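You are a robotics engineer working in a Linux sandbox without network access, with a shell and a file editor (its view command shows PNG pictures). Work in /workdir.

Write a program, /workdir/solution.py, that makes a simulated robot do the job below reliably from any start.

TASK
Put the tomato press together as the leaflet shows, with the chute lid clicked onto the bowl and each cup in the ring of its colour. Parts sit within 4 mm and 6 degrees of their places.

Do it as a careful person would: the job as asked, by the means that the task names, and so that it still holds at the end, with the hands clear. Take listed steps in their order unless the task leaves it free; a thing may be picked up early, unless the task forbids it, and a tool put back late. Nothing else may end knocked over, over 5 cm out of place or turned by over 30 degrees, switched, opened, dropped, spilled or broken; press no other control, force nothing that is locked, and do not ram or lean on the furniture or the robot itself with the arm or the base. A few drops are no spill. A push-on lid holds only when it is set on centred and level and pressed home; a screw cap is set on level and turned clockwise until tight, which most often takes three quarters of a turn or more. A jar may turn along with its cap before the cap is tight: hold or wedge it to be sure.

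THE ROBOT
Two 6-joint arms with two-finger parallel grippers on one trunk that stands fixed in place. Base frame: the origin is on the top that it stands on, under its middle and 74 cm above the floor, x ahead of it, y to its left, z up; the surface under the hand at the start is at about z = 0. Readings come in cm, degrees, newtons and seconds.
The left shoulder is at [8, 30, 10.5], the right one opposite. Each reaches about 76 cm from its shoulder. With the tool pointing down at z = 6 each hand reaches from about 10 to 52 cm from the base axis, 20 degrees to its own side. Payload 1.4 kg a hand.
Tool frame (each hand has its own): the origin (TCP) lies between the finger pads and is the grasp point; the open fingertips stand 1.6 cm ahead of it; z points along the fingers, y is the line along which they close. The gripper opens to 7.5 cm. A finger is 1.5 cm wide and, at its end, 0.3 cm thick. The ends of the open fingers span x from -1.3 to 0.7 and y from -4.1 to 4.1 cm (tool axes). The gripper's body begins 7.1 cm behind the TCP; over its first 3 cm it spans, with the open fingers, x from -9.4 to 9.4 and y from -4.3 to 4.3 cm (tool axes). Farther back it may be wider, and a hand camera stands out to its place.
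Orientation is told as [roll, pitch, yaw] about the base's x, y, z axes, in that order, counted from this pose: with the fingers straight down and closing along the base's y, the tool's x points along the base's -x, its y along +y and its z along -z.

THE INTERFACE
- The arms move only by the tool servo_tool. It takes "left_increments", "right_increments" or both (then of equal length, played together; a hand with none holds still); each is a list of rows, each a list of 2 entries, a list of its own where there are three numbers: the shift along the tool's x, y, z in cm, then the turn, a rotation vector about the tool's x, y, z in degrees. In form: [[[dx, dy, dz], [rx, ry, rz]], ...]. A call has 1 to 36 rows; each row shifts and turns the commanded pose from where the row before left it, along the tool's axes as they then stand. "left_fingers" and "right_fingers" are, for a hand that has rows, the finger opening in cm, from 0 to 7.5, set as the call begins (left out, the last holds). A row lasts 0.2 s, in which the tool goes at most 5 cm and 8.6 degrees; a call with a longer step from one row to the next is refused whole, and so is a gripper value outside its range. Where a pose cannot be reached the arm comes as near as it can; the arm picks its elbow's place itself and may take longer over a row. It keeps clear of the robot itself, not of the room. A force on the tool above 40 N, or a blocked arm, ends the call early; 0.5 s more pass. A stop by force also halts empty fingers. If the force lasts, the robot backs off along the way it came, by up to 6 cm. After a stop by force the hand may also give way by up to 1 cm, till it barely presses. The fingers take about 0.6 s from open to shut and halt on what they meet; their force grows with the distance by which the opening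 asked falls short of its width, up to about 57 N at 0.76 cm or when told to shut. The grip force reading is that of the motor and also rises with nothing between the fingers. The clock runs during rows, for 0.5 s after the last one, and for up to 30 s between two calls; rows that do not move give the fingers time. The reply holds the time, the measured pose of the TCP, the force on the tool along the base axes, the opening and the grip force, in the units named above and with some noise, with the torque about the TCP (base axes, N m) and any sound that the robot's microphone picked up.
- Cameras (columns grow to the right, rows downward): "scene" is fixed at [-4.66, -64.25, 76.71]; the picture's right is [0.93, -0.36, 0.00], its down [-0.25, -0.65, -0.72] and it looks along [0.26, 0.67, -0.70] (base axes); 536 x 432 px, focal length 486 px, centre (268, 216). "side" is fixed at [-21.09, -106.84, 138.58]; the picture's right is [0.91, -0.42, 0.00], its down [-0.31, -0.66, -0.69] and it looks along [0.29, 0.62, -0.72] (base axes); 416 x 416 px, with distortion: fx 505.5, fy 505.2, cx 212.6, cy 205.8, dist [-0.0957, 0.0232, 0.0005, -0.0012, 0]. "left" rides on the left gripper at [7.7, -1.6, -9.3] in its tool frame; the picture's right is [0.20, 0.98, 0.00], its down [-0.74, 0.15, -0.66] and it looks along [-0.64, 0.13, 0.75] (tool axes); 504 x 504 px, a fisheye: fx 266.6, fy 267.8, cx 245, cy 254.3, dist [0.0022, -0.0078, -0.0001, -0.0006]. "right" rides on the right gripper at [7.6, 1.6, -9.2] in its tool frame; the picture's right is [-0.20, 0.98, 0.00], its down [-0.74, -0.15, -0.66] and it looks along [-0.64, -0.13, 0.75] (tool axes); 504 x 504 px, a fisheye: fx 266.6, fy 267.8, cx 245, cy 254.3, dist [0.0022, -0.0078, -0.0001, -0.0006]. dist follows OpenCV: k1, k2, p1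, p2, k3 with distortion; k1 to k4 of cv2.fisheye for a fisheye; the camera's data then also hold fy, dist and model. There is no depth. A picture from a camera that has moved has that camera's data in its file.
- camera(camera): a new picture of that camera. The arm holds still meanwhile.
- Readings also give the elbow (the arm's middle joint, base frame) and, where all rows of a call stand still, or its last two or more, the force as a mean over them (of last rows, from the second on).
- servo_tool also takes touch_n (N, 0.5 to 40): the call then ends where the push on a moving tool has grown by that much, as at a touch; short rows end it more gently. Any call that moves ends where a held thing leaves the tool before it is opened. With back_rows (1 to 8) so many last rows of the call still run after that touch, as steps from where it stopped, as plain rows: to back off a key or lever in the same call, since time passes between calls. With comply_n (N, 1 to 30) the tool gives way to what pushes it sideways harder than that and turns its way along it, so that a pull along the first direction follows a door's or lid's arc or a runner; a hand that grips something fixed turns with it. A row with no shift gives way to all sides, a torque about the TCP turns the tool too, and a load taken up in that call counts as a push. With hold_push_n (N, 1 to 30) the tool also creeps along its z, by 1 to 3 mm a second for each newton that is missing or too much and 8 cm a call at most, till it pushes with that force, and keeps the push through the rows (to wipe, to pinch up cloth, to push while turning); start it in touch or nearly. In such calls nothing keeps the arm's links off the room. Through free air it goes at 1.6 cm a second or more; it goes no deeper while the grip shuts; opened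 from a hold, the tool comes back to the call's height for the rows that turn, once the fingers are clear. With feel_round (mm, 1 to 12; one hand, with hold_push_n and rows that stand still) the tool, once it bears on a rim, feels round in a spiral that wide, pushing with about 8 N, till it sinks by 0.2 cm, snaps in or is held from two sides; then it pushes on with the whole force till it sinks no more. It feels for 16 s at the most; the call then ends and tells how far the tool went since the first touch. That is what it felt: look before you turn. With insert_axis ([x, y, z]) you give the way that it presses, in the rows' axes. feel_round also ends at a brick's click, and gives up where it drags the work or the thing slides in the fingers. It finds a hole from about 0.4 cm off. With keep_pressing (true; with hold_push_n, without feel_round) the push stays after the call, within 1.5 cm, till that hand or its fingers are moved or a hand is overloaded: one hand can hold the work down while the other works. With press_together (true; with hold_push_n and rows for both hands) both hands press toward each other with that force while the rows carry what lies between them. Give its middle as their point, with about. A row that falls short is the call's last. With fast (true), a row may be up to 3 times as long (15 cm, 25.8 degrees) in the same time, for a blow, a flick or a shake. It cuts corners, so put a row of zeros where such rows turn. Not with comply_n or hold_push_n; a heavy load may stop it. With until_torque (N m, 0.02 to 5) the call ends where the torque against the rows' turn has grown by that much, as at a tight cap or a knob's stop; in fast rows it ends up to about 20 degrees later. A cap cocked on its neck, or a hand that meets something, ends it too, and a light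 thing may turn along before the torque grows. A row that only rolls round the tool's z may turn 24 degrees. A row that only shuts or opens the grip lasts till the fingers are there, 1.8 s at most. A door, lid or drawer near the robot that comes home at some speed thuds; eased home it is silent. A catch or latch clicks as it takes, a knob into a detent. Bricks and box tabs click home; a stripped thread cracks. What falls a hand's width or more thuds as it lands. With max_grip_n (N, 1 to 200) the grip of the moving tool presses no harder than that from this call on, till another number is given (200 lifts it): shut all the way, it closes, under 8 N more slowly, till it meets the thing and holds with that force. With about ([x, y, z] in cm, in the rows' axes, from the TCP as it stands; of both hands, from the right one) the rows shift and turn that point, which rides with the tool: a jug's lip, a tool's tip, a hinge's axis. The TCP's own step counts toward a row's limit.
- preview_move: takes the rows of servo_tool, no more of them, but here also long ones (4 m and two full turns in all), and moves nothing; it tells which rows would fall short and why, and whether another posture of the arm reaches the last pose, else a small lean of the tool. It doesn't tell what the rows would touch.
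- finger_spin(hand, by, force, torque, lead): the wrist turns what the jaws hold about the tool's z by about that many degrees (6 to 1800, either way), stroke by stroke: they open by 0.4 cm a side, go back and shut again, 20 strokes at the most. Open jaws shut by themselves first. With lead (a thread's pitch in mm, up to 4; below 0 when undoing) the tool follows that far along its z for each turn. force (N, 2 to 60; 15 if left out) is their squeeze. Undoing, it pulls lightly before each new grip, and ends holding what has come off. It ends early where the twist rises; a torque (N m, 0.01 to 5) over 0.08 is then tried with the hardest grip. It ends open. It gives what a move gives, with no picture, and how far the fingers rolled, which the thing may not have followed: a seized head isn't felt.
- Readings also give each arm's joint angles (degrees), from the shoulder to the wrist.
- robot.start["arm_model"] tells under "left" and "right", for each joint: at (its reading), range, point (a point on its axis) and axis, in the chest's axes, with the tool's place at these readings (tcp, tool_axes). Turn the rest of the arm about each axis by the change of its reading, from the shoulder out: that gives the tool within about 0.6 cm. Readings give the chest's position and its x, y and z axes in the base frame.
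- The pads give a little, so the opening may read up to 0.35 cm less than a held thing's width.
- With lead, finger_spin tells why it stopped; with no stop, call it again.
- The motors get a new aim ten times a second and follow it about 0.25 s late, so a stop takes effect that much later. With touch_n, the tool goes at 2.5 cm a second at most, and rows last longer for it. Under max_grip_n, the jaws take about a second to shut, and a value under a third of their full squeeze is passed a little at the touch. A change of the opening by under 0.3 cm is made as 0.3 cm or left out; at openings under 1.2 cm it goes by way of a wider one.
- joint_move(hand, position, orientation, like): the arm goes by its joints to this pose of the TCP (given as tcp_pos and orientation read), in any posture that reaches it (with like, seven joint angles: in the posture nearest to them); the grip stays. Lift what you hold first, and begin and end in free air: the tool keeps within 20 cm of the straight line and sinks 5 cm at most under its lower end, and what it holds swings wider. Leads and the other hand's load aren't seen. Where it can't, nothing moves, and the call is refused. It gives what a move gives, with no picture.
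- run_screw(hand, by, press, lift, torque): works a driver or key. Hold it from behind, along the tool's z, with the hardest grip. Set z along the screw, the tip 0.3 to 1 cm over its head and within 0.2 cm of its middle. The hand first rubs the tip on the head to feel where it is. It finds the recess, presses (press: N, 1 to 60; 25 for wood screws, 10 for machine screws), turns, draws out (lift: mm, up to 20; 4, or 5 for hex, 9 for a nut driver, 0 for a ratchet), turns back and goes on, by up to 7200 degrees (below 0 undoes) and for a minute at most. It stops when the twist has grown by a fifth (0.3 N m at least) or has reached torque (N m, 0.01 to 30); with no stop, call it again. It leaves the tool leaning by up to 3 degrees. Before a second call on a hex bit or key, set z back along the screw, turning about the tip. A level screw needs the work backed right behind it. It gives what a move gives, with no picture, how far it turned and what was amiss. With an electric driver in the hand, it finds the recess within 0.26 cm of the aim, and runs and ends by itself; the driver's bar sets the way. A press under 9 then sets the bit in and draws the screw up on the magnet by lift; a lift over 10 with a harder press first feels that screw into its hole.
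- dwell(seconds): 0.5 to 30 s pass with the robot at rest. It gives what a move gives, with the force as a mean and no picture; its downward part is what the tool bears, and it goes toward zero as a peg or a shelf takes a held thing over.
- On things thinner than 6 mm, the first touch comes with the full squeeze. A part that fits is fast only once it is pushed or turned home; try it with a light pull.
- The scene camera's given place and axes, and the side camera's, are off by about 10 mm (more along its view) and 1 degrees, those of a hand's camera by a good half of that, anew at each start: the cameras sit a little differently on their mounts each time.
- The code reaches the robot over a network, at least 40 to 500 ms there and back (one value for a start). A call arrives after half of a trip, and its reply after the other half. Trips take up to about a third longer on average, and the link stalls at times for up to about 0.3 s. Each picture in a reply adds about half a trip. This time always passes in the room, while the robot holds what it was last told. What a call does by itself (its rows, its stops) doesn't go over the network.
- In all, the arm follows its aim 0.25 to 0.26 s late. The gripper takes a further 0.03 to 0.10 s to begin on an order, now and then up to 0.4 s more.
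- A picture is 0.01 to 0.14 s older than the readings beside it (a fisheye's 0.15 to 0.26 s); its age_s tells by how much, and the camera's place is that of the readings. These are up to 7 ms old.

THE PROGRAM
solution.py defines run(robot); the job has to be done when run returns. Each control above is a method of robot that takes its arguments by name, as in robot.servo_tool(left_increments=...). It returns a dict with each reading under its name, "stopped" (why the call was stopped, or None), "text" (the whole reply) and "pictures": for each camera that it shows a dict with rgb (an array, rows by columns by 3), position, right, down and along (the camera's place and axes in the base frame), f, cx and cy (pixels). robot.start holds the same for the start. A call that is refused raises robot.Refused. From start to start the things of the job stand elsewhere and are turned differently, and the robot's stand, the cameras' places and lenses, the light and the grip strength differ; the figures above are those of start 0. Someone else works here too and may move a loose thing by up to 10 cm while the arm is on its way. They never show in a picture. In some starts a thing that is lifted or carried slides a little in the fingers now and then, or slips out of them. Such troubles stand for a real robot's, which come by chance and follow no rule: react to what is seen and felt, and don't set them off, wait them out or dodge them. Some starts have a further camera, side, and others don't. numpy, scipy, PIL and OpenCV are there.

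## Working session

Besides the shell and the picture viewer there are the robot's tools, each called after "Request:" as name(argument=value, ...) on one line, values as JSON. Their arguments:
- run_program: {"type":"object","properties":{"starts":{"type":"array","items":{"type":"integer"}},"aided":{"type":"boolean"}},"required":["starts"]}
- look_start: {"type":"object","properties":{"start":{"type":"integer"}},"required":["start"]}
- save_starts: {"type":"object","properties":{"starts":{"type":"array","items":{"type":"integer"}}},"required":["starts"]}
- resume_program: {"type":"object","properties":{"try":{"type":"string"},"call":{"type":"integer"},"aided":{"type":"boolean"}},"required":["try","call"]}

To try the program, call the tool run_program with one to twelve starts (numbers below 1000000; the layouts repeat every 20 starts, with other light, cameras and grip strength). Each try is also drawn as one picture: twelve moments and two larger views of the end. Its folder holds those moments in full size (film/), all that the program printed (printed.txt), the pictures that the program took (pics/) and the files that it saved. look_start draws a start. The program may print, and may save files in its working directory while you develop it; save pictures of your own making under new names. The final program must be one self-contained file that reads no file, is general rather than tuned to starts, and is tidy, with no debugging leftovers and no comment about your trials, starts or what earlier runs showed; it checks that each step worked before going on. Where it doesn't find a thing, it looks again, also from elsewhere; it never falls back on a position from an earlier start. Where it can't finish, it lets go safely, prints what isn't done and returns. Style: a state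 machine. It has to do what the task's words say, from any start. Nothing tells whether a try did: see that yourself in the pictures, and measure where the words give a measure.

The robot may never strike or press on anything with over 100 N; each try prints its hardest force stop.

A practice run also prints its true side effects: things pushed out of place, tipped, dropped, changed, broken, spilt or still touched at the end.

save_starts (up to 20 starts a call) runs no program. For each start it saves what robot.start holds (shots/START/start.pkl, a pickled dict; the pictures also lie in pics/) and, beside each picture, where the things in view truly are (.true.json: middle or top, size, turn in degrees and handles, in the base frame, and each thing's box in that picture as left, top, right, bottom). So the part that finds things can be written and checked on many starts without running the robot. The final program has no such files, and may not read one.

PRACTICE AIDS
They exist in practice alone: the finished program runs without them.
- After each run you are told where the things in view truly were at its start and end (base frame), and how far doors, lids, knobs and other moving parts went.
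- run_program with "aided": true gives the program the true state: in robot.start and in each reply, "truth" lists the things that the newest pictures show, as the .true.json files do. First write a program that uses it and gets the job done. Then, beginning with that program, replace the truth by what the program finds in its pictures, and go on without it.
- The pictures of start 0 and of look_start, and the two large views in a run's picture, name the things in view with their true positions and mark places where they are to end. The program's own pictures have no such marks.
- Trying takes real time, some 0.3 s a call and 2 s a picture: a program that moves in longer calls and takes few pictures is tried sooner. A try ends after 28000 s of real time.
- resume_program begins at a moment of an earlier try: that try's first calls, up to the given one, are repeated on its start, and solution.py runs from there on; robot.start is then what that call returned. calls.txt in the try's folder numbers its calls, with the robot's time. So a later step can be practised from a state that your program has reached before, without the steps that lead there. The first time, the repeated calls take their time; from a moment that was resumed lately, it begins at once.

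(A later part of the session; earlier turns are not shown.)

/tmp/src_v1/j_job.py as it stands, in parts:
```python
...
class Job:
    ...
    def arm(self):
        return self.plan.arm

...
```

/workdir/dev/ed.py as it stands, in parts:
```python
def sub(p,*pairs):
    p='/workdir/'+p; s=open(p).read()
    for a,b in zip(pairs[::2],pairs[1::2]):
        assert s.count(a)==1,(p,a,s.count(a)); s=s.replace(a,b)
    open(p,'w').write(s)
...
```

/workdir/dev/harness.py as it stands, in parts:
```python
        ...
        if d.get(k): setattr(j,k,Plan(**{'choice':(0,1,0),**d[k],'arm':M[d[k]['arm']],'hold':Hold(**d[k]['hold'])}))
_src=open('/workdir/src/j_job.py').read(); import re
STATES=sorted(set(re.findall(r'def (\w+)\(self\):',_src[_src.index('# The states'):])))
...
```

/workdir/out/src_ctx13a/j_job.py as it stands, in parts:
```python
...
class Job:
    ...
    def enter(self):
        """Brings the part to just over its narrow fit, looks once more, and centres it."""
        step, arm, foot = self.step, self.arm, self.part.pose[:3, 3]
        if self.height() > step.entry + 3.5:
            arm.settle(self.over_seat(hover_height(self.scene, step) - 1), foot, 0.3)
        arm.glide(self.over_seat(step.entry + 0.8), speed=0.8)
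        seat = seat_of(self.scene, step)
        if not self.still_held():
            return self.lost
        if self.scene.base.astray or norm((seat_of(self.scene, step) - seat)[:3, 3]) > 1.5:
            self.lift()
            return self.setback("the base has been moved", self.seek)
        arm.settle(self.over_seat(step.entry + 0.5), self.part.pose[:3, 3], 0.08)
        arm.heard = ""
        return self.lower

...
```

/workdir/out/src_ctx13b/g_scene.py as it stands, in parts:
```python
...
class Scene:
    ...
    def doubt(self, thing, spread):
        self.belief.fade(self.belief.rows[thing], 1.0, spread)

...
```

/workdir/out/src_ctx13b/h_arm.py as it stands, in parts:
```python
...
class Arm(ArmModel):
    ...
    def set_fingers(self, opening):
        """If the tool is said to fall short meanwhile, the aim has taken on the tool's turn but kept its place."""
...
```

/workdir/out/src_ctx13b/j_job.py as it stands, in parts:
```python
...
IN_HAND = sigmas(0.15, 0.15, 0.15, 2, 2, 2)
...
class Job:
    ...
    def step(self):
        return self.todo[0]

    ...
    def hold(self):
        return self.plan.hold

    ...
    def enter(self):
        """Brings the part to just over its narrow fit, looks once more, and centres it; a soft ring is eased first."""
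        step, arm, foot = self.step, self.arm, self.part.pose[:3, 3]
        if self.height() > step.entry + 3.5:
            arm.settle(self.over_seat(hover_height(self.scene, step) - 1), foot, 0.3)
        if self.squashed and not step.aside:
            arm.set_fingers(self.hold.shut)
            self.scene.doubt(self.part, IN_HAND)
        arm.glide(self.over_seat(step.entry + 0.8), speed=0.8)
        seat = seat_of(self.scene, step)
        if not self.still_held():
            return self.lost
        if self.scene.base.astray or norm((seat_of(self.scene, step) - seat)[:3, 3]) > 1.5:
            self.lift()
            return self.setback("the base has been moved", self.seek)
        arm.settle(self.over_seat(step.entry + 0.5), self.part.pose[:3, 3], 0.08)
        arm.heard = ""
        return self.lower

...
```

View /workdir/out/a.png

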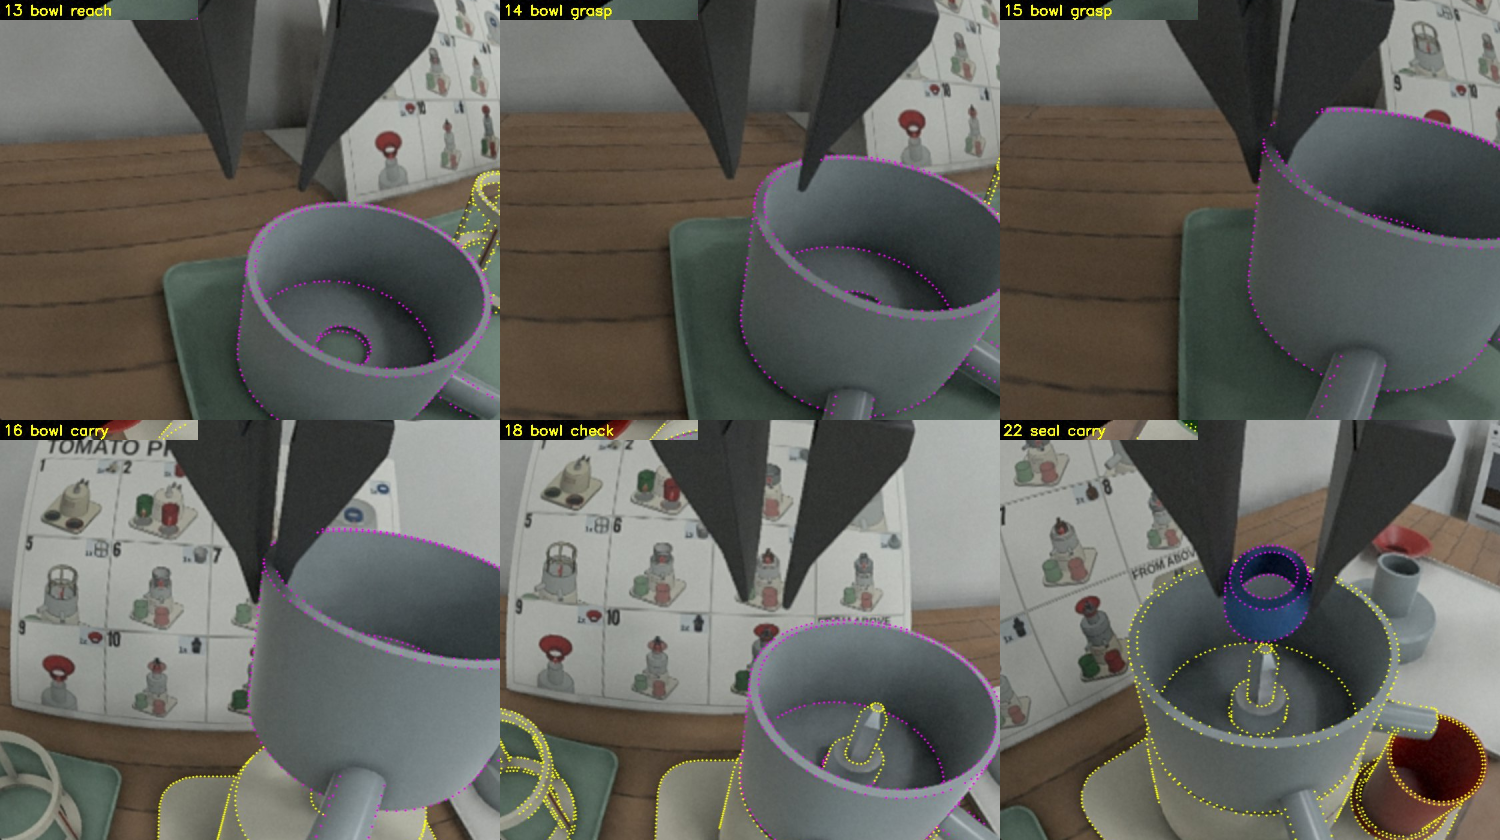

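```bash
cd /workdir; awk '/^choose.*cage/{f=1} f' runs/050_start128/log.txt | grep -E "^[a-z!]|look|off seat|##|push [1-9]" | sed -E 's/(green cup|red cup|green tray|white tray|pusher|funnel) [0-9.]+\/[0-9]+ d[0-9.]+ a[0-9.]+( MISS)?;? ?//g' | grep -vE "^(choose|reach|grasp|enter|lower|release|tick_off) " | cut -c1-150 | head -75
```

```text
  look25#104 l True cage 0.78/434 d0.25 a0.3; base 0.91/16 d0.12 a0.0; sieve 0.75/55 d0.08 a0.1; 
  look26#106 l True cage 0.77/464 d0.07 a0.1; sieve 0.80/51 d0.08 a0.1; 
  look27#112 l True cage 0.72/488 d0.35 a0.3; sieve 0.81/52 d0.04 a0.1; 
     inhand 0.29 -0.09 0.07 -0.10 0.07 -2.98 | off seat -21.61 0.95 -7.81 tilt 0.4 yaw -68.2
carry #112 cage 804s
  look28#114 l True cage 0.66/487 d0.36 a2.8; base 0.84/59 d0.14 a0.1; bowl 0.72/158 d0.05 a0.3; seal 0.74/43 d0.10 a0.2
     inhand 0.12 -0.14 0.02 -0.64 1.47 -3.09 | off seat 0.09 0.17 8.07 tilt 1.8 yaw -120.2
  look29#116 l True cage 0.69/487 d0.19 a1.4; base 0.79/91 d0.12 a0.0; bowl 0.75/155 d0.07 a0.1; seal 0.76/26 d0.04 a0.3
     inhand 0.06 -0.16 -0.01 -0.86 1.95 -3.12 | off seat 0.08 0.10 6.57 tilt 0.8 yaw -120.0
check #121 cage 854s
  look30#122 l True cage 0.80/355 d0.17 a0.1; base 0.80/120 d0.10 a0.1; bowl 0.73/160 d0.05 a0.2; seal 0.70/44 d0.05 a0.1
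     off seat 0.02 -0.09 0.03 tilt 0.2 yaw -126.2
!! cage: it doesn't sit right
  look31#124 l True cage 0.77/338 d0.10 a0.0; base 0.80/157 d0.08 a0.1; bowl 0.68/193 d0.09 a0.3; seal 0.66/17 d0.02 a0.1
     off seat -0.01 -0.12 0.03 tilt 0.0 yaw -125.2
  look32#126 l True cage 0.76/310 d0.04 a0.1; base 0.80/163 d0.01 a0.1; bowl 0.69/198 d0.02 a0.1
     off seat -0.03 -0.12 0.03 tilt 0.1 yaw -125.0
  look33#131 l False cage 0.42/470 d0.07 a1.3 MISS; base 0.56/128 d0.08 a0.2; bowl 0.25/201 d0.04 a0.6 MISS; seal 0.14/31 d0.04 a0.2 MISS; bowl 0.25/2
     inhand -0.13 -0.27 0.04 -0.61 -0.03 0.13 | off seat -0.07 -0.50 7.60 tilt 1.0 yaw -125.4
carry #131 cage 944s
  look34#133 l False cage 0.41/469 d0.19 a2.1 MISS; base 0.57/86 d0.15 a0.1; bowl 0.20/201 d0.14 a0.1 MISS; seal 0.16/31 d0.03 a0.1 MISS; bowl 0.20/20
     inhand -0.13 -0.27 0.04 -0.61 -0.03 0.13 | off seat -0.08 -0.33 7.65 tilt 1.3 yaw -60.2
  look35#135 l False cage 0.41/469 d0.20 a2.2 MISS; base 0.57/103 d0.08 a0.0; bowl 0.19/173 d0.19 a0.2 MISS; bowl 0.19/173 d0.19 a0.2 MISS
     inhand -0.13 -0.27 0.04 -0.61 -0.03 0.13 | off seat -0.02 -0.39 6.29 tilt 1.0 yaw -60.3
check #141 cage 1039s
  look36#142 l True cage 0.76/325 d0.31 a0.5; base 0.74/103 d0.20 a0.2; bowl 0.73/161 d0.18 a0.2; seal 0.64/28 d0.11 a0.3
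     off seat -0.02 0.01 -0.05 tilt 0.4 yaw -59.1
  look37#144 l True sieve 0.87/209 d0.08 a0.1; 
  look38#146 l True sieve 0.87/203 d0.06 a0.0; 
  look39#152 l True sieve 0.75/196 d0.18 a0.0; 
     inhand 0.20 -0.10 -0.07 -0.16 -0.13 0.05 | off seat -42.32 -14.61 -6.79 tilt 0.4 yaw -19.4
carry #152 sieve 1092s
  look40#154 l True sieve 0.73/196 d0.07 a0.4; base 0.78/87 d0.10 a0.1; bowl 0.71/165 d0.06 a0.2; cage 0.75/213 d0.06 a0.2; seal 0.59/48 d0.04 a0.2
     inhand 0.23 -0.08 -0.09 -0.02 -0.34 0.05 | off seat 0.01 0.06 8.38 tilt 0.2 yaw -89.6
  look41#157 l True sieve 0.71/150 d0.04 a0.2; base 0.86/71 d0.11 a0.2; bowl 0.65/186 d0.05 a0.2; cage 0.72/144 d0.05 a0.0
     inhand 0.24 -0.09 -0.10 -0.03 -0.41 0.05 | off seat -0.00 -0.02 2.12 tilt 0.1 yaw -91.0
check #161 sieve 1138s
  look42#162 l True sieve 0.77/169 d0.10 a0.7; base 0.81/84 d0.06 a0.0; bowl 0.74/172 d0.06 a0.3; cage 0.74/134 d0.05 a0.1
     off seat 0.10 -0.00 0.01 tilt 0.5 yaw -90.7
  look43#164 l True auger 0.70/159 d0.20 a0.1
  look44#166 l True auger 0.72/170 d0.07 a0.1
    ## servo_tool {} stopped in row 6 (left hand): the held thing left the tool; the commanded pose is now the measured one
!! auger: the arm was stopped: stopped in row 6 (left hand): the held thing left the tool; the commanded pose is now the measured one
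recover #170 auger 1177s
  look45#173 l False auger 0.26/160 d0.21 a3.9 MISS
     inhand 0.01 0.06 0.01 0.06 -0.14 -0.14 | off seat 29.11 -27.46 -7.09 tilt 0.9 yaw 125.3
lost #173 auger 1183s
  look46#175 l None auger 0.70/160 d2.15 a0.1
!! auger: it isn't in the fingers
seek #175 auger 1189s
  look47#177 l True auger 0.70/160 d0.51 a0.1; auger 0.71/158 d0.08 a0.3
  look48#179 l True auger 0.71/169 d0.13 a0.2
  look49#184 l True auger 0.62/165 d0.13 a0.6
     inhand 0.01 0.06 -0.05 -0.34 0.25 0.20 | off seat 30.89 -27.51 -9.86 tilt 0.2 yaw 127.0
carry #184 auger 1237s
  look50#186 l True auger 0.68/164 d0.05 a0.3; base 0.77/75 d0.03 a0.3; bowl 0.77/167 d0.03 a0.0; sieve 0.76/140 d0.05 a0.1; cage 0.79/133 d0.03 a0.1
     inhand -0.01 0.08 -0.05 -0.18 0.42 -0.11 | off seat 0.01 -0.12 5.68 tilt 0.3 yaw 179.3
  look51#188 l True auger 0.65/132 d0.03 a0.1; base 0.81/64 d0.11 a0.2; bowl 0.77/174 d0.05 a0.2; sieve 0.77/154 d0.05 a0.1; cage 0.80/132 d0.04 a0.1
     inhand -0.02 0.09 -0.05 -0.09 0.46 -0.25 | off seat -0.08 -0.01 3.48 tilt 0.1 yaw 179.9
check #193 auger 1298s
  look52#194 l True auger 0.68/92 d0.10 a0.8; base 0.80/67 d0.09 a0.2; bowl 0.76/173 d0.06 a0.1; sieve 0.77/174 d0.01 a0.1; cage 0.80/130 d0.02 a0.1
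     off seat 0.09 -0.02 0.06 tilt 0.8 yaw -179.9
  look53#196 l True lid 0.73/229 d0.18 a0.2; 
  look54#198 l True lid 0.75/246 d0.08 a0.1; 
  look55#205 l True lid 0.68/252 d0.04 a0.2; 
     inhand 0.28 -0.01 -0.15 -0.01 -0.27 0.14 | off seat 23.69 0.54 -13.04 tilt 0.4 yaw -144.7
carry #205 lid 1340s
    ## servo_tool {} stopped in row 10 (left hand): the held thing left the tool; the commanded pose is now the measured one
!! lid: the arm was stopped: stopped in row 10 (left hand): the held thing left the tool; the commanded pose is now the measured one
recover #206 lid 1351s
  look56#209 l False lid 0.11/215 d0.05 a0.2 MISS
     inhand 0.28 -0.01 -0.15 -0.01 -0.27 0.14 | off seat 15.58 5.62 4.38 tilt 7.9 yaw -134.5
lost #209 lid 1359s
  look57#211 l None lid 0.49/46 d1.09 a0.1 MISS
!! lid: it isn't in the fingers
```

```bash
cd /workdir; export OMP_NUM_THREADS=1 OPENBLAS_NUM_THREADS=1; grep -A6 "^lower .* seal [0-9]" runs/047_start95/log.txt runs/047_start96/log.txt -h | cut -c1-120; grep -A8 "^enter .* seal [0-9]" runs/050_start134/log.txt | cut -c1-140; grep -A9 "look32" runs/050_start128/log.txt | grep fingers; cd dev; cat > ed1.py <<'E'
from ed import *
sub('src/j_job.py',
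'''        """Brings the part to just over its narrow fit, looks once more, and centres it; a soft ring is eased first."""
''','''        """Brings the part to just over its narrow fit, looks once more, and centres it."""
''',
'''        if self.squashed and not step.aside:
            arm.set_fingers(self.hold.shut)
            self.scene.doubt(self.part, IN_HAND)
''','')
E
python ed1.py; cd ..; f=$(ls runs/050_start134/state*_enter.pkl | sed -n 4p); echo $f; echo "{\"resume\":\"/workdir/$f\",\"until\":\"cage\"}" > dev/cfg.json
```

```text
lower #95 seal 673s
    move#96 l n5 err 0.01 -0.05 0.12 dq 0.5 F [3.7, -1.6, 2.1] w 4.25 push 0
release #96 seal 675s
    fingers 5.24 -> 5.25 0.0
    move#98 l n6 err -0.04 0.12 -0.02 dq 0.2 F [-4.6, 0.9, -3.6] w 5.25 push 0.0
check #98 seal 678s
  look24#99 l True seal 0.76/54 d0.11 a0.4; green cup 0.88/67 d0.10 a0.1; red cup 0.87/55 d0.12 a0.3; base 0.78/181 d0.1
--
lower #95 seal 703s
    move#96 r n5 err -0.07 0.06 0.13 dq 0.3 F [6.3, -0.4, 2.2] w 4.2 push 0
release #96 seal 706s
    fingers 5.24 -> 5.22 0.0
    move#98 r n6 err -0.02 -0.01 -0.01 dq 0.4 F [-6.5, -0.2, -4.4] w 5.22 push 0.0
check #98 seal 710s
  look24#99 r True seal 0.76/48 d0.06 a0.9; green cup 0.76/69 d0.18 a0.2; red cup 0.77/36 d0.06 a0.2; base 0.76/154 d0.1
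enter #94 seal 740s
    move#95 r n3 err -0.03 -0.02 0.03 dq 0.3 F [4.6, 1.6, 3.0] w 3.16
    fingers 4.00 -> 3.97 0.0
    move#97 r n6 err -0.14 0.05 0.09 dq 0.4 F [5.4, 1.6, 2.7] w 3.97
  look23#98 r False seal 0.30/53 d0.34 a2.2 MISS; green cup 0.72/113 d0.22 a0.3; red cup 0.87/39 d0.13 a0.2; base 0.73/178 d0.18 a0.1; bowl 
     inhand -0.01 0.05 -0.07 4.61 -1.47 -1.86 | off seat 0.01 -0.10 2.20 tilt 0.4 yaw -119.9
lost #98 seal 758s
!! seal: it left the fingers over its seat
release #98 seal 758s
    fingers 0.00 -> 0.6 55.2
runs/050_start134/state094_enter.pkl
```

Request:
resume_program(try="050_start134", call=94)

```text
start 134: the program ran to its end; ended at 317 s after 11 calls; force stops 0; side effects: none; picture: runs/051_start134/film.png
truly, at the start (base frame, cm): tomato press base middle [33.9, -21.2, 7.5], turned -87.0 degrees; green skin cup middle [24.7, -45.6, 3.9], turned -76.0 degrees; red sauce cup middle [30.1, -64.8, 3.9], turned -64.0 degrees; press bowl middle [38.1, 16.4, 3.5], turned -89.0 degrees; shaft seal middle [28.6, 0.2, 1.0], turned 30.0 degrees; wiper cage middle [39.2, 0.8, 3.6], turned -89.0 degrees; sieve basket middle [23.1, 17.8, 4.2], turned -89.0 degrees; press auger middle [7.4, -59.5, 3.7], turned 38.0 degrees; feed funnel middle [41.9, -57.5, 2.2], turned -83.0 degrees; tomato pusher middle [19.8, 7.6, 4.4], turned 166.0 degrees; chute lid middle [40.1, -44.5, 4.7], turned -76.0 degrees; white drying tray middle [35.3, -53.3, 0.6], turned -76.0 degrees; green drying tray middle [32.1, 9.1, 0.6], turned -89.0 degrees
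truly, at the end (base frame, cm): tomato press base middle [33.9, -21.2, 7.5], turned -87.0 degrees; green skin cup middle [27.3, -15.8, 4.0], turned -1.0 degrees; red sauce cup middle [27.8, -27.2, 4.0], turned 45.0 degrees; press bowl middle [36.5, -21.1, 13.1], turned -88.0 degrees; shaft seal middle [36.9, -21.1, 11.1], turned 59.0 degrees; wiper cage middle [39.2, 0.8, 3.6], turned -89.0 degrees; sieve basket middle [23.1, 17.8, 4.2], turned -89.0 degrees; press auger middle [7.4, -59.5, 3.7], turned 38.0 degrees; feed funnel middle [41.9, -57.5, 2.2], turned -83.0 degrees; tomato pusher middle [19.8, 7.6, 4.4], turned 166.0 degrees; chute lid middle [40.1, -44.5, 4.7], turned -76.0 degrees; press leaflet middle [59.4, -20.3, 13.3], turned -91.0 degrees; green drying tray middle [32.1, 9.1, 0.6], turned -89.0 degrees; white drying tray middle [35.3, -53.3, 0.6], turned -76.0 degrees
```

```bash
cd /workdir; cut -c1-150 runs/051_start134/log.txt | head -40
```

```text
enter #94 seal 0s
    move#95 r n3 err 0.01 -0.07 0.04 dq 0.2 F [4.7, 2.0, 3.9] w 3.16
    move#96 r n6 err -0.20 0.13 -0.16 dq 0.8 F [2.4, -0.3, 0.0] w 4.26
  look23#97 r True seal 0.77/48 d0.07 a3.8; green cup 0.70/116 d0.20 a0.3; red cup 0.86/38 d0.15 a0.2; base 0.75/182 d0.21 a0.2; bowl 0.70/233 d0.11 a
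     inhand -0.04 -0.01 -0.08 0.90 -0.94 -1.89 | off seat -0.06 -0.11 1.98 tilt 4.0 yaw -120.2
    move#98 r n4 err -0.01 0.10 -0.05 dq 0.4 F [-4.1, -3.0, 0.1] w 4.26
    move#99 r n2 err -0.07 -0.09 -0.03 dq 0.2 F [3.6, 0.1, 0.7] w 4.26
    move#100 r n2 err 0.09 0.05 0.16 dq 0.3 F [-2.8, -1.9, -0.4] w 4.26
    move#101 r n2 err 0.02 -0.03 0.02 dq 0.1 F [1.3, -0.7, 2.3] w 4.26
lower #101 seal 28s
    move#102 r n5 err 0.09 0.03 0.25 dq 0.6 F [4.2, 0.7, 2.5] w 4.26 push 0
release #102 seal 31s
    fingers 5.24 -> 5.25 0.1
    move#104 r n5 err -0.06 -0.02 0.06 dq 0.3 F [-4.8, -2.4, -3.5] w 5.25 push 0.0
check #104 seal 35s
  look24#105 r True seal 0.75/59 d0.08 a1.0; green cup 0.72/112 d0.25 a0.1; red cup 0.84/43 d0.11 a0.2; base 0.76/191 d0.14 a0.3; bowl 0.66/273 d0.09 
     off seat 0.03 0.03 -0.07 tilt 1.0 yaw -120.0
tick_off #105 seal 38s
choose #105 cage 38s
end 38s {'servo_tool': 30, 'nservo_tool': 9, 'rows': 38, 'camera': 4, 'ncamera': 2} cpu 6
```

```bash
cd /workdir; wc -l src/*; cat dev/cfg.json; cat src/i_plan.py
```

```text
    97 src/a_geom.py
   258 src/b_shapes.py
   214 src/c_vision.py
    86 src/d_parts.py
    99 src/e_kin.py
   182 src/f_belief.py
   310 src/g_scene.py
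   157 src/h_arm.py
   334 src/i_plan.py
   608 src/j_job.py
  2345 total
{"resume":"/workdir/runs/050_start134/state094_enter.pkl","until":"cage"}
# ---------------------------------------------------------------- grips and ways

TURNS = np.arange(0, 360, 10)
DROPS = np.array([0, 0.3, 0.5, 0.7, 0.9, 1.1])
UNEASY = np.array([110, np.inf, np.inf, np.inf, 70, 130])
STAND_OFF, HOVER, FAR, LEAST_ROOM = 3.5, 2.0, 4.0, 0.15


@dataclasses.dataclass
class Hold:
    """A way to hold a part."""

    lip: tuple          # radius and height of the edge that the fingers pass; at radius 0 they take it across
    depth: float        # how far they pass it
    width: float        # of what they hold
    gape: float         # how much wider than that they are opened
    tilts: tuple        # of the tool from the upright
    lean: float = 0     # of the wall that they hold
    shut: float = 0     # the opening asked for to hold it; at this one a soft ring is still round enough for its seat
    firm: float = 0     # the narrower opening with which such a ring is carried
    slant: bool = False  # the fingers come and go along their own length, and not along the wall
    upturned: bool = False  # they come from the part's foot
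    askew: float = 0    # they come at this angle to the wall, and turn the part by it as they shut

    def stance(self, part):
        """The pose for which the part is gripped: its own, but a soft ring that leans is taken as if it lay level."""
        middle = shift(*part.middle)
        M = part.world @ middle
        if not self.shut or abs(M[2, 2]) < 0.5:
            return part.world
        return pose(turn_onto(M[:3, 2], UP * np.sign(M[2, 2])) @ M[:3, :3], M[:3, 3]) @ inv(middle)

    def grip(self, turn, side, tilt):
        """The tool's pose in the part's axes, and the way in which it comes off the part."""
        wall = rot_z(turn) @ rot_x(-side * (self.lean + self.askew))
        R = wall @ rot_y(-tilt) @ TOOL_DOWN
        tips = rot_z(turn) @ [0, side * self.lip[0], self.lip[1]]
        beyond = self.depth / 2 * math.tan(math.radians(tilt - 20)) if tilt < 55 else 1.2
        tips += wall @ [max(beyond, -1.2), 0, -self.depth]
        away = -R[:, 2] / max(math.cos(math.radians(tilt)), 0.7) if self.slant else wall[:, 2]
        axes = pose(rot_x(180), (0, 0, self.lip[1])) if self.upturned else np.eye(4)
        return axes @ pose(R, tips - R @ [-0.13, 0, 1.6]), axes[:3, :3] @ away

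    def for_setting_aside(self):
        """The same hold at all the tilts that may help to set a part down elsewhere, or to stand it up.

        Close to a shoulder, only a narrow range of them near the upright is within reach."""
        tilts = range(-15, 46, 15) if self.shut or self.lip[0] else range(-45, 121, 15)
        return dataclasses.replace(self, tilts=(*tilts, -10, -5, 5), slant=not self.shut)


@dataclasses.dataclass(eq=False)
class Step:
    """A step of the leaflet."""

    part: str
    host: str           # what it sits on
    seat: np.ndarray    # its pose in the host's axes
    entry: float        # the height over the seat at which the narrow fit begins
    weight: float
    holds: list
    spares: tuple = ()  # further holds, good only for setting it aside
    period: int = 10    # it fits its seat at every so many degrees of turn
    play: float = 0     # how far it can turn either way in that fit
    clicks: bool = False
    aside: bool = False  # it is only set down on the table, to be taken anew
    offered: bool = False  # it isn't even set down, but held out to the other hand

    def set_aside(self, base, place, period=10):
        """The step that sets the same part down at a pose on the table."""
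        holds = [hold.for_setting_aside() for hold in self.holds] + list(self.spares)
        return Step(self.part, "base", inv(base.world) @ place, 0.5, self.weight, holds, period=period, aside=True)

    def offer(self, base, place):
        """The step that takes the same part as it lies on its head, and holds it out at a pose in the air."""
        step = self.set_aside(base, place)
        holds = [dataclasses.replace(hold, upturned=True) for hold in step.holds]
        return dataclasses.replace(step, holds=holds, offered=True)


def edgewise(radius, height):
    """The hold on a wide rim for which the tool lies nearly in the rim's plane."""
    return Hold((radius, height), 0.6, 0.7, 2.4, (55, 65, 72), slant=True)


def leaflet_steps(red_side):
    """The steps in their order; red_side is the side of the base (1 or -1) on which the red ring lies."""
    tilts = (10, 20, 30, 40, 50)
    cups = [Step(name, "base", shift(side * RING[0], RING[1], 0.45), 0.85, 0.5,
                 [Hold((3.26, 7.0), 1.6, 0.35, 2.0, (0, 10, 20, 30, 40), lean=3)],
                 spares=[Hold((0, 7.0), 3.0, 6.5, 1.0, range(45, 121, 15), slant=True)])
            for name, side in (("red cup", red_side), ("green cup", -red_side))]
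    return cups + [
        Step("bowl", "base", shift(0, 0, 9.9), 1.8, 1.6, [Hold((5.33, 6.2), 2.0, 0.4, 2.0, tilts)],
             spares=[edgewise(5.33, 6.2)], period=360, play=1.8),
        Step("seal", "base", shift(0, 0, 10.4), 1.3, 0.1,
             [Hold((0, 1.15), 0.87, 4.44, 1.1, (11, 14, 18, 22), shut=4.0, firm=3.3)],
             spares=[Hold((1.83, 1.15), 0.7, 0.7, 1.4, (-12, -5, 5, 15, 30, 45), slant=True, askew=askew)
                     for askew in (0, 12, 25)]),
        Step("cage", "bowl", shift(0, 0, 0.5), 5.7, 0.6, [Hold((4.78, 6.38), 1.0, 0.4, 1.8, tilts)],
             spares=[edgewise(4.78, 6.38)], period=60),
        Step("sieve", "bowl", shift(0, 0, 0.5), 1.2, 0.9, [Hold((4.22, 7.6), 1.2, 0.45, 1.8, tilts)],
             spares=[edgewise(4.22, 7.6)]),
        Step("auger", "base", shift(0, 0, 11.75), 2.6, 0.9, [Hold((0, 7.4), 1.9, 1.52, 2.0, tilts)],
             spares=[Hold((0, 4.6), 2.4, 5.6, 1.8, range(60, 136, 15), slant=True)], period=60, play=10),
        Step("lid", "bowl", shift(0, 0, 5.4), 0.9, 1.0, [Hold((0, 8.5), 2.8, 4.86, 2.2, tilts + (60,))], clicks=True),
        Step("funnel", "lid", shift(0, 0, 7.2), 1.3, 0.5,
             [Hold((5.18, 3.6), 1.8, 0.25, 1.7, (-20, 0, 20, 40), lean=48)]),
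        Step("pusher", "lid", shift(0, 0, 4.25), 4.6, 1.0, [Hold((0, 7.9), 2.2, 2.56, 2.0, (30, 40, 50, 60))],
             spares=[Hold((0, 4.3), 1.9, 3.84, 2.0, range(60, 136, 15), slant=True)])]


def tucked(swing):
    """A posture that is high and near the shoulder, with the camera on the table."""
    return np.array([swing, -27, 100, 85, 90, 0], float)


def facing(arm, thing):
    """Tucked postures: the first is swung toward a thing, the others ever farther outward."""
    swing = np.clip(-arm.side * heading((thing.world - arm.root)[:2, 3]), -80, 60)
    return [tucked(outward) for outward in np.arange(swing, -81, -12)]


def raised(M, by):
    return shift(0, 0, by) @ M


class Room:
    """What an arm has to keep clear of, with the other arm as it stands or else parked in a given posture."""

    def __init__(self, scene, arm, other, parked=None):
        self.scene, self.arm = scene, arm
        meeting, other_posture = (scene.carries(other), other.q) if parked is None else (False, parked)
        self.solids = [(MAST, np.eye(4), 0)] + [(t.bulk, t.world, LEAST_ROOM * t.flat) for t in scene.known()
                                                if t.holder is not arm and (meeting or t.holder is not other)]
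        self.load = [np.pad(apply(t.pose, t.points[::len(t.points) // 150 + 1]), ((0, 0), (0, 1)))
                     for t in scene.known() if t.holder is arm]
        feet = [apply(t.world, t.points)[:, 2].min() for t in scene.known() if t.small]
        self.floor = min(feet + [0.3]) - LEAST_ROOM
        berth, sparse = (0.7, 1) if meeting else (4, 7)
        hand = placed(other.true_tool(other_posture), gripper_balls(other.side, other.width))
        self.other = np.r_[self.links(other, other_posture), hand[hand[:, 3] > 0], hand[::sparse]] + [0, 0, 0, berth]

    @staticmethod
    def links(arm, q):
        frames = link_frames(arm.side, q)
        return np.concatenate([placed(frames[k], balls) for k, balls in LINK_BALLS.items()], -2)

    def gaps(self, q, width, loaded=True):
        """For each posture, the room left to the table, to the other arm, to each thing and to itself, up to FAR."""
        hand = np.vstack([gripper_balls(self.arm.side, width), *(self.load if loaded else [])])
        links, hand, bulky = self.links(self.arm, q), placed(self.arm.true_tool(q), hand), hand[:, 3] > 0
        body, upper_arm = hand[:, bulky, None], links[:, None, :len(LINK_BALLS[1])]
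        to_itself = (norm((body - upper_arm)[..., :3], axis=-1) - (body + upper_arm)[..., 3]).min((1, 2)) + 0.3
        balls = np.concatenate([hand, links], 1)
        centres, radii = balls[..., :3].reshape(-1, 3), balls[..., 3].ravel()
        near = norm(centres - self.other[:, :3].mean(0), axis=1) < 40
        to_arm = np.full(len(centres), np.inf)
        to_arm[near] = (cdist(centres[near], self.other[:, :3]) - self.other[:, 3]).min(1)
        to_things = [distance_to(solids, M, centres, FAR + radii) + give for solids, M, give in self.solids]
        gaps = [centres[:, 2] - self.floor, to_arm] + to_things
        gaps = (np.array(gaps) - radii).reshape(len(gaps), len(q), -1).min(2)
        return np.minimum(np.c_[gaps.T, to_itself], FAR)

    def strain(self, tools, width, least=LEAST_ROOM):
        """For rows of tool poses, the cost of each pose: it grows near the joints' limits and near things.

        It is infinite for the whole row where one of its poses is out of reach."""
        q = self.arm.posture_for(tools)
        reached = norm((self.arm.true_tool(q) - tools)[..., :3, 3], axis=-1) < 0.1
        slack = np.where(reached, leeway(q), -1)
        cost = 4 * np.exp(-np.maximum(slack, 0) / 5) + (((q - [0, 0, 0, 0, 90, 0]) / UNEASY) ** 2).sum(-1)
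        fine = slack.min(1) > 1
        cost[~fine] = np.inf
        if fine.any():
            gaps = self.gaps(q[fine].reshape(-1, 6), width, loaded=False).reshape(fine.sum(), q.shape[1], -1)
            cost[fine] += np.where(gaps.min(2) > least, 5 * np.exp(-gaps / 0.7).sum(2), np.inf)
        return cost

    def detours(self, q, backs=(0, 7)):
        """Postures over this one, and between it and the tucked one."""
        tool, out = forward(self.arm.side, q), [tucked(q[0]), (q + tucked(q[0])) / 2]
        across = rot_z(-self.arm.side * q[0])[:, 1]
        for rise, back in itertools.product((2.5, 5, 8, 12, 17), backs):
            for pitch in (0, 10, 20, 30, 40):
                place = tool[:3, 3] + rise * UP - back * np.cross(across, UP)
                higher = pose(rot(-pitch * across) @ tool[:3, :3], place)
                if leeway(inverse(self.arm.side, higher)) > 1:
                    out.append(inverse(self.arm.side, higher))
                    break
        return out

    def route(self, goal, width, margin):
        """The postures that lead the arm clear of everything to goal, or None."""
        side, nodes = self.arm.side, [self.arm.q] + self.detours(self.arm.q)
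        first = len(nodes)
        nodes += self.detours(goal) + [goal]
        ends = np.array([nodes[0], goal])
        end_gaps, end_places = self.gaps(ends, width), forward(side, ends)[:, :3, 3]

        @functools.cache
        def length(i, j):
            return way_length(side, nodes[i], nodes[j])

        @functools.cache
        def clear(i, j):
            q = np.linspace(nodes[i], nodes[j], int(length(i, j) / 1.5) + 2)
            away = cdist(forward(side, q)[:, :3, 3], end_places)[..., None]
            needed = np.minimum(end_gaps - 0.3 * np.abs(end_gaps) - 0.15 + 0.06 * margin * away, margin).min(1)
            return all((self.gaps(q[some], width) > needed[some]).all() for some in (np.s_[1::4], np.s_[:]))

        last = len(nodes) - 1
        ways = [(0, last)] + [(0, k, last) for k in range(1, last)]
        ways += [(0, i, j, last) for i in range(1, first) for j in range(first, last)]
        for way in sorted(ways, key=lambda w: sum(length(*leg) + 4 for leg in zip(w, w[1:]))):
            if all(clear(*leg) for leg in sorted(zip(way, way[1:]), key=lambda leg: length(*leg))):
                return [nodes[k] for k in way[1:]]
        return None


@dataclasses.dataclass
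class Plan:
    arm: Arm
    hold: Hold
    choice: tuple       # of the hold's turns, sides and tilts
    grip: np.ndarray    # the tool's pose in the part's axes
    away: np.ndarray    # the way off the part, in its axes
    turn: float         # of the part on its seat
    drop: float         # the height over the seat at which it is let go
    cost: float

    def before(self, part, distance):
        """The tool's pose when its fingers are that far off the part."""
        return self.hold.stance(part) @ shift(*self.away * (self.hold.depth + distance)) @ self.grip

    def on(self, part):
        """The tool's pose when it holds the part."""
        return self.hold.stance(part) @ self.grip

    def righted(self):
        """The plan for the part as it sits once the fingers are shut."""
        grip, away = dataclasses.replace(self.hold, askew=0).grip(*self.choice)
        return dataclasses.replace(self, grip=grip, away=away)


def seat_of(scene, step):
    return scene.things[step.host].world @ step.seat


def clear_height(scene, part, place):
    """The height at which a part that rises from this place is clear of all that stands round it."""
    points = np.concatenate([apply(t.world, t.points) for t in scene.known() if t is not part])
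    under = norm((points - place[:3, 3])[:, :2], axis=1) < part.foot + 0.3
    return points[under, 2].max(initial=0) + 0.3 + HOVER


def hover_height(scene, step):
    """How high over its seat a part is clear of all that stands round the seat."""
    seat = seat_of(scene, step)
    return max(clear_height(scene, scene.things[step.part], seat) - seat[2, 3], step.entry + HOVER)


def put_costs(room, step, hold, grips, least=LEAST_ROOM):
    """For tool poses in the seat's axes: what it costs to set the part down so, and from what height it drops.

    One that is held out is best held aslant, which leaves the other hand an easy way to it."""
    heights = np.r_[DROPS, np.linspace(DROPS[-1], hover_height(room.scene, step), 4)[1:]]
    lifts = np.array([shift(0, 0, h) for h in heights])
    strain = room.strain(lifts @ seat_of(room.scene, step) @ grips[:, None], hold.width + 0.6, least)
    costs = np.maximum.accumulate(strain[:, ::-1], axis=1)[:, ::-1][:, :len(DROPS)] + 2.5 * DROPS
    return costs.min(1) + 4 * step.offered * grips[:, 1, 1] ** 6, DROPS[costs.argmin(1)]


def best_plan(room, later_room, step, shunned, near):
    """The grip with which this arm can best take the part where it stands, and set it on its seat.

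    Grips like the shunned ones cost more, and so do those far from the tool's pose near."""
    part, best = room.scene.things[step.part], None
    fits = (TURNS - TURNS[:, None]) % step.period == 0
    for hold in step.holds:
        for tilt, side in itertools.product(hold.tilts, (-1, 1) if hold.lip[0] else (1,)):
            grips, aways = (np.array(v) for v in zip(*(hold.grip(turn, side, tilt) for turn in TURNS)))
            backs = np.array([[shift(*away * d) for d in (0, hold.depth, hold.depth + STAND_OFF)] for away in aways])
            tools = hold.stance(part) @ backs @ grips[:, None]
            take = room.strain(tools, hold.width + hold.gape).max(1) + abs(tilt - 25) / 40
            skew = np.abs(tools[:, 0, :3, 1] @ part.world[:3, 2]) * bool(hold.shut)
            take += np.where(skew < 0.25, 8 * skew, np.inf) + hold.askew / 10
            for earlier in shunned:
                take += 3 * np.exp(-norm((grips - earlier)[:, :3, :3], axis=(1, 2)) / 0.5)
            if near is not None:
                take += np.minimum(norm((tools[:, -1] - near) * [4, 4, 4, 0.5], axis=(1, 2)), 2.5)
            if take.min() >= (best.cost if best else np.inf):
                continue
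            put, drops = put_costs(later_room, step, hold, grips)
            costs = np.where(fits, take[:, None] + put, np.inf)
            i, j = np.unravel_index(costs.argmin(), costs.shape)
            if costs[i, j] < (best.cost if best else np.inf):
                best = Plan(room.arm, hold, (TURNS[i], side, tilt), grips[i], aways[i],
                            TURNS[j] - TURNS[i], drops[j], costs[i, j])
    return best


def plan_as_held(room, step, plan):
    """The plan again, for the way in which the part truly sits in the fingers; None if it can't be set down so."""
    turns = (plan.turn + TURNS)[TURNS % step.period == 0]
    grips = spin(2, turns) @ inv(room.scene.things[step.part].pose)
    put, drops = put_costs(room, step, plan.hold, grips, least=0)
    put += np.minimum(np.abs(wrap(turns - plan.turn)) / 20, 1.5)
    k = put.argmin()
    return dataclasses.replace(plan, turn=turns[k], drop=drops[k]) if np.isfinite(put[k]) else None


def free_places(scene, part, count):
    """Level, roomy places among the things, and at a handy distance from a shoulder, for a part to stand on."""
    things = [t for t in scene.known() if t is not part]
    bounds = ConvexHull(np.concatenate([apply(t.world, t.points)[:, :2] for t in things])).equations
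    places = TABLE[::37]
    places = places[(places @ bounds[:, :2].T + bounds[:, 2]).max(1) < -part.foot]
    places = np.c_[places, np.zeros(len(places))]
    for tray in (t for t in things if t.name in TRAYS):
        places[np.abs(apply(inv(tray.world), places))[:, :2].max(1) < tray.foot, 2] = part.stands_at
    R = rot_z(heading(scene.base.world[:, 0]))
    outline = part.points[::len(part.points) // 80 + 1] @ R.T
    points = (places[:, None] + outline).reshape(-1, 3)
    rooms = [distance_to(t.bulk, t.world, points, 3).reshape(len(places), -1).min(1) + 1.5 * (t.name in TRAYS)
             for t in things]
    rooms = np.min(rooms, axis=0)
    to_shoulders = cdist(places[:, :2], [(6, 30), (6, -30)])
    worth = rooms - np.abs(to_shoulders - 36).min(1) / 6 - np.maximum(to_shoulders.max(1) - 55, 0) / 15
    chosen = []
    for k in np.argsort(-worth):
        if rooms[k] > 2 and len(chosen) < count and all(norm(places[k] - p) > 8 for p in chosen):
            chosen.append(places[k])
    return [pose(R, p) for p in chosen]
```

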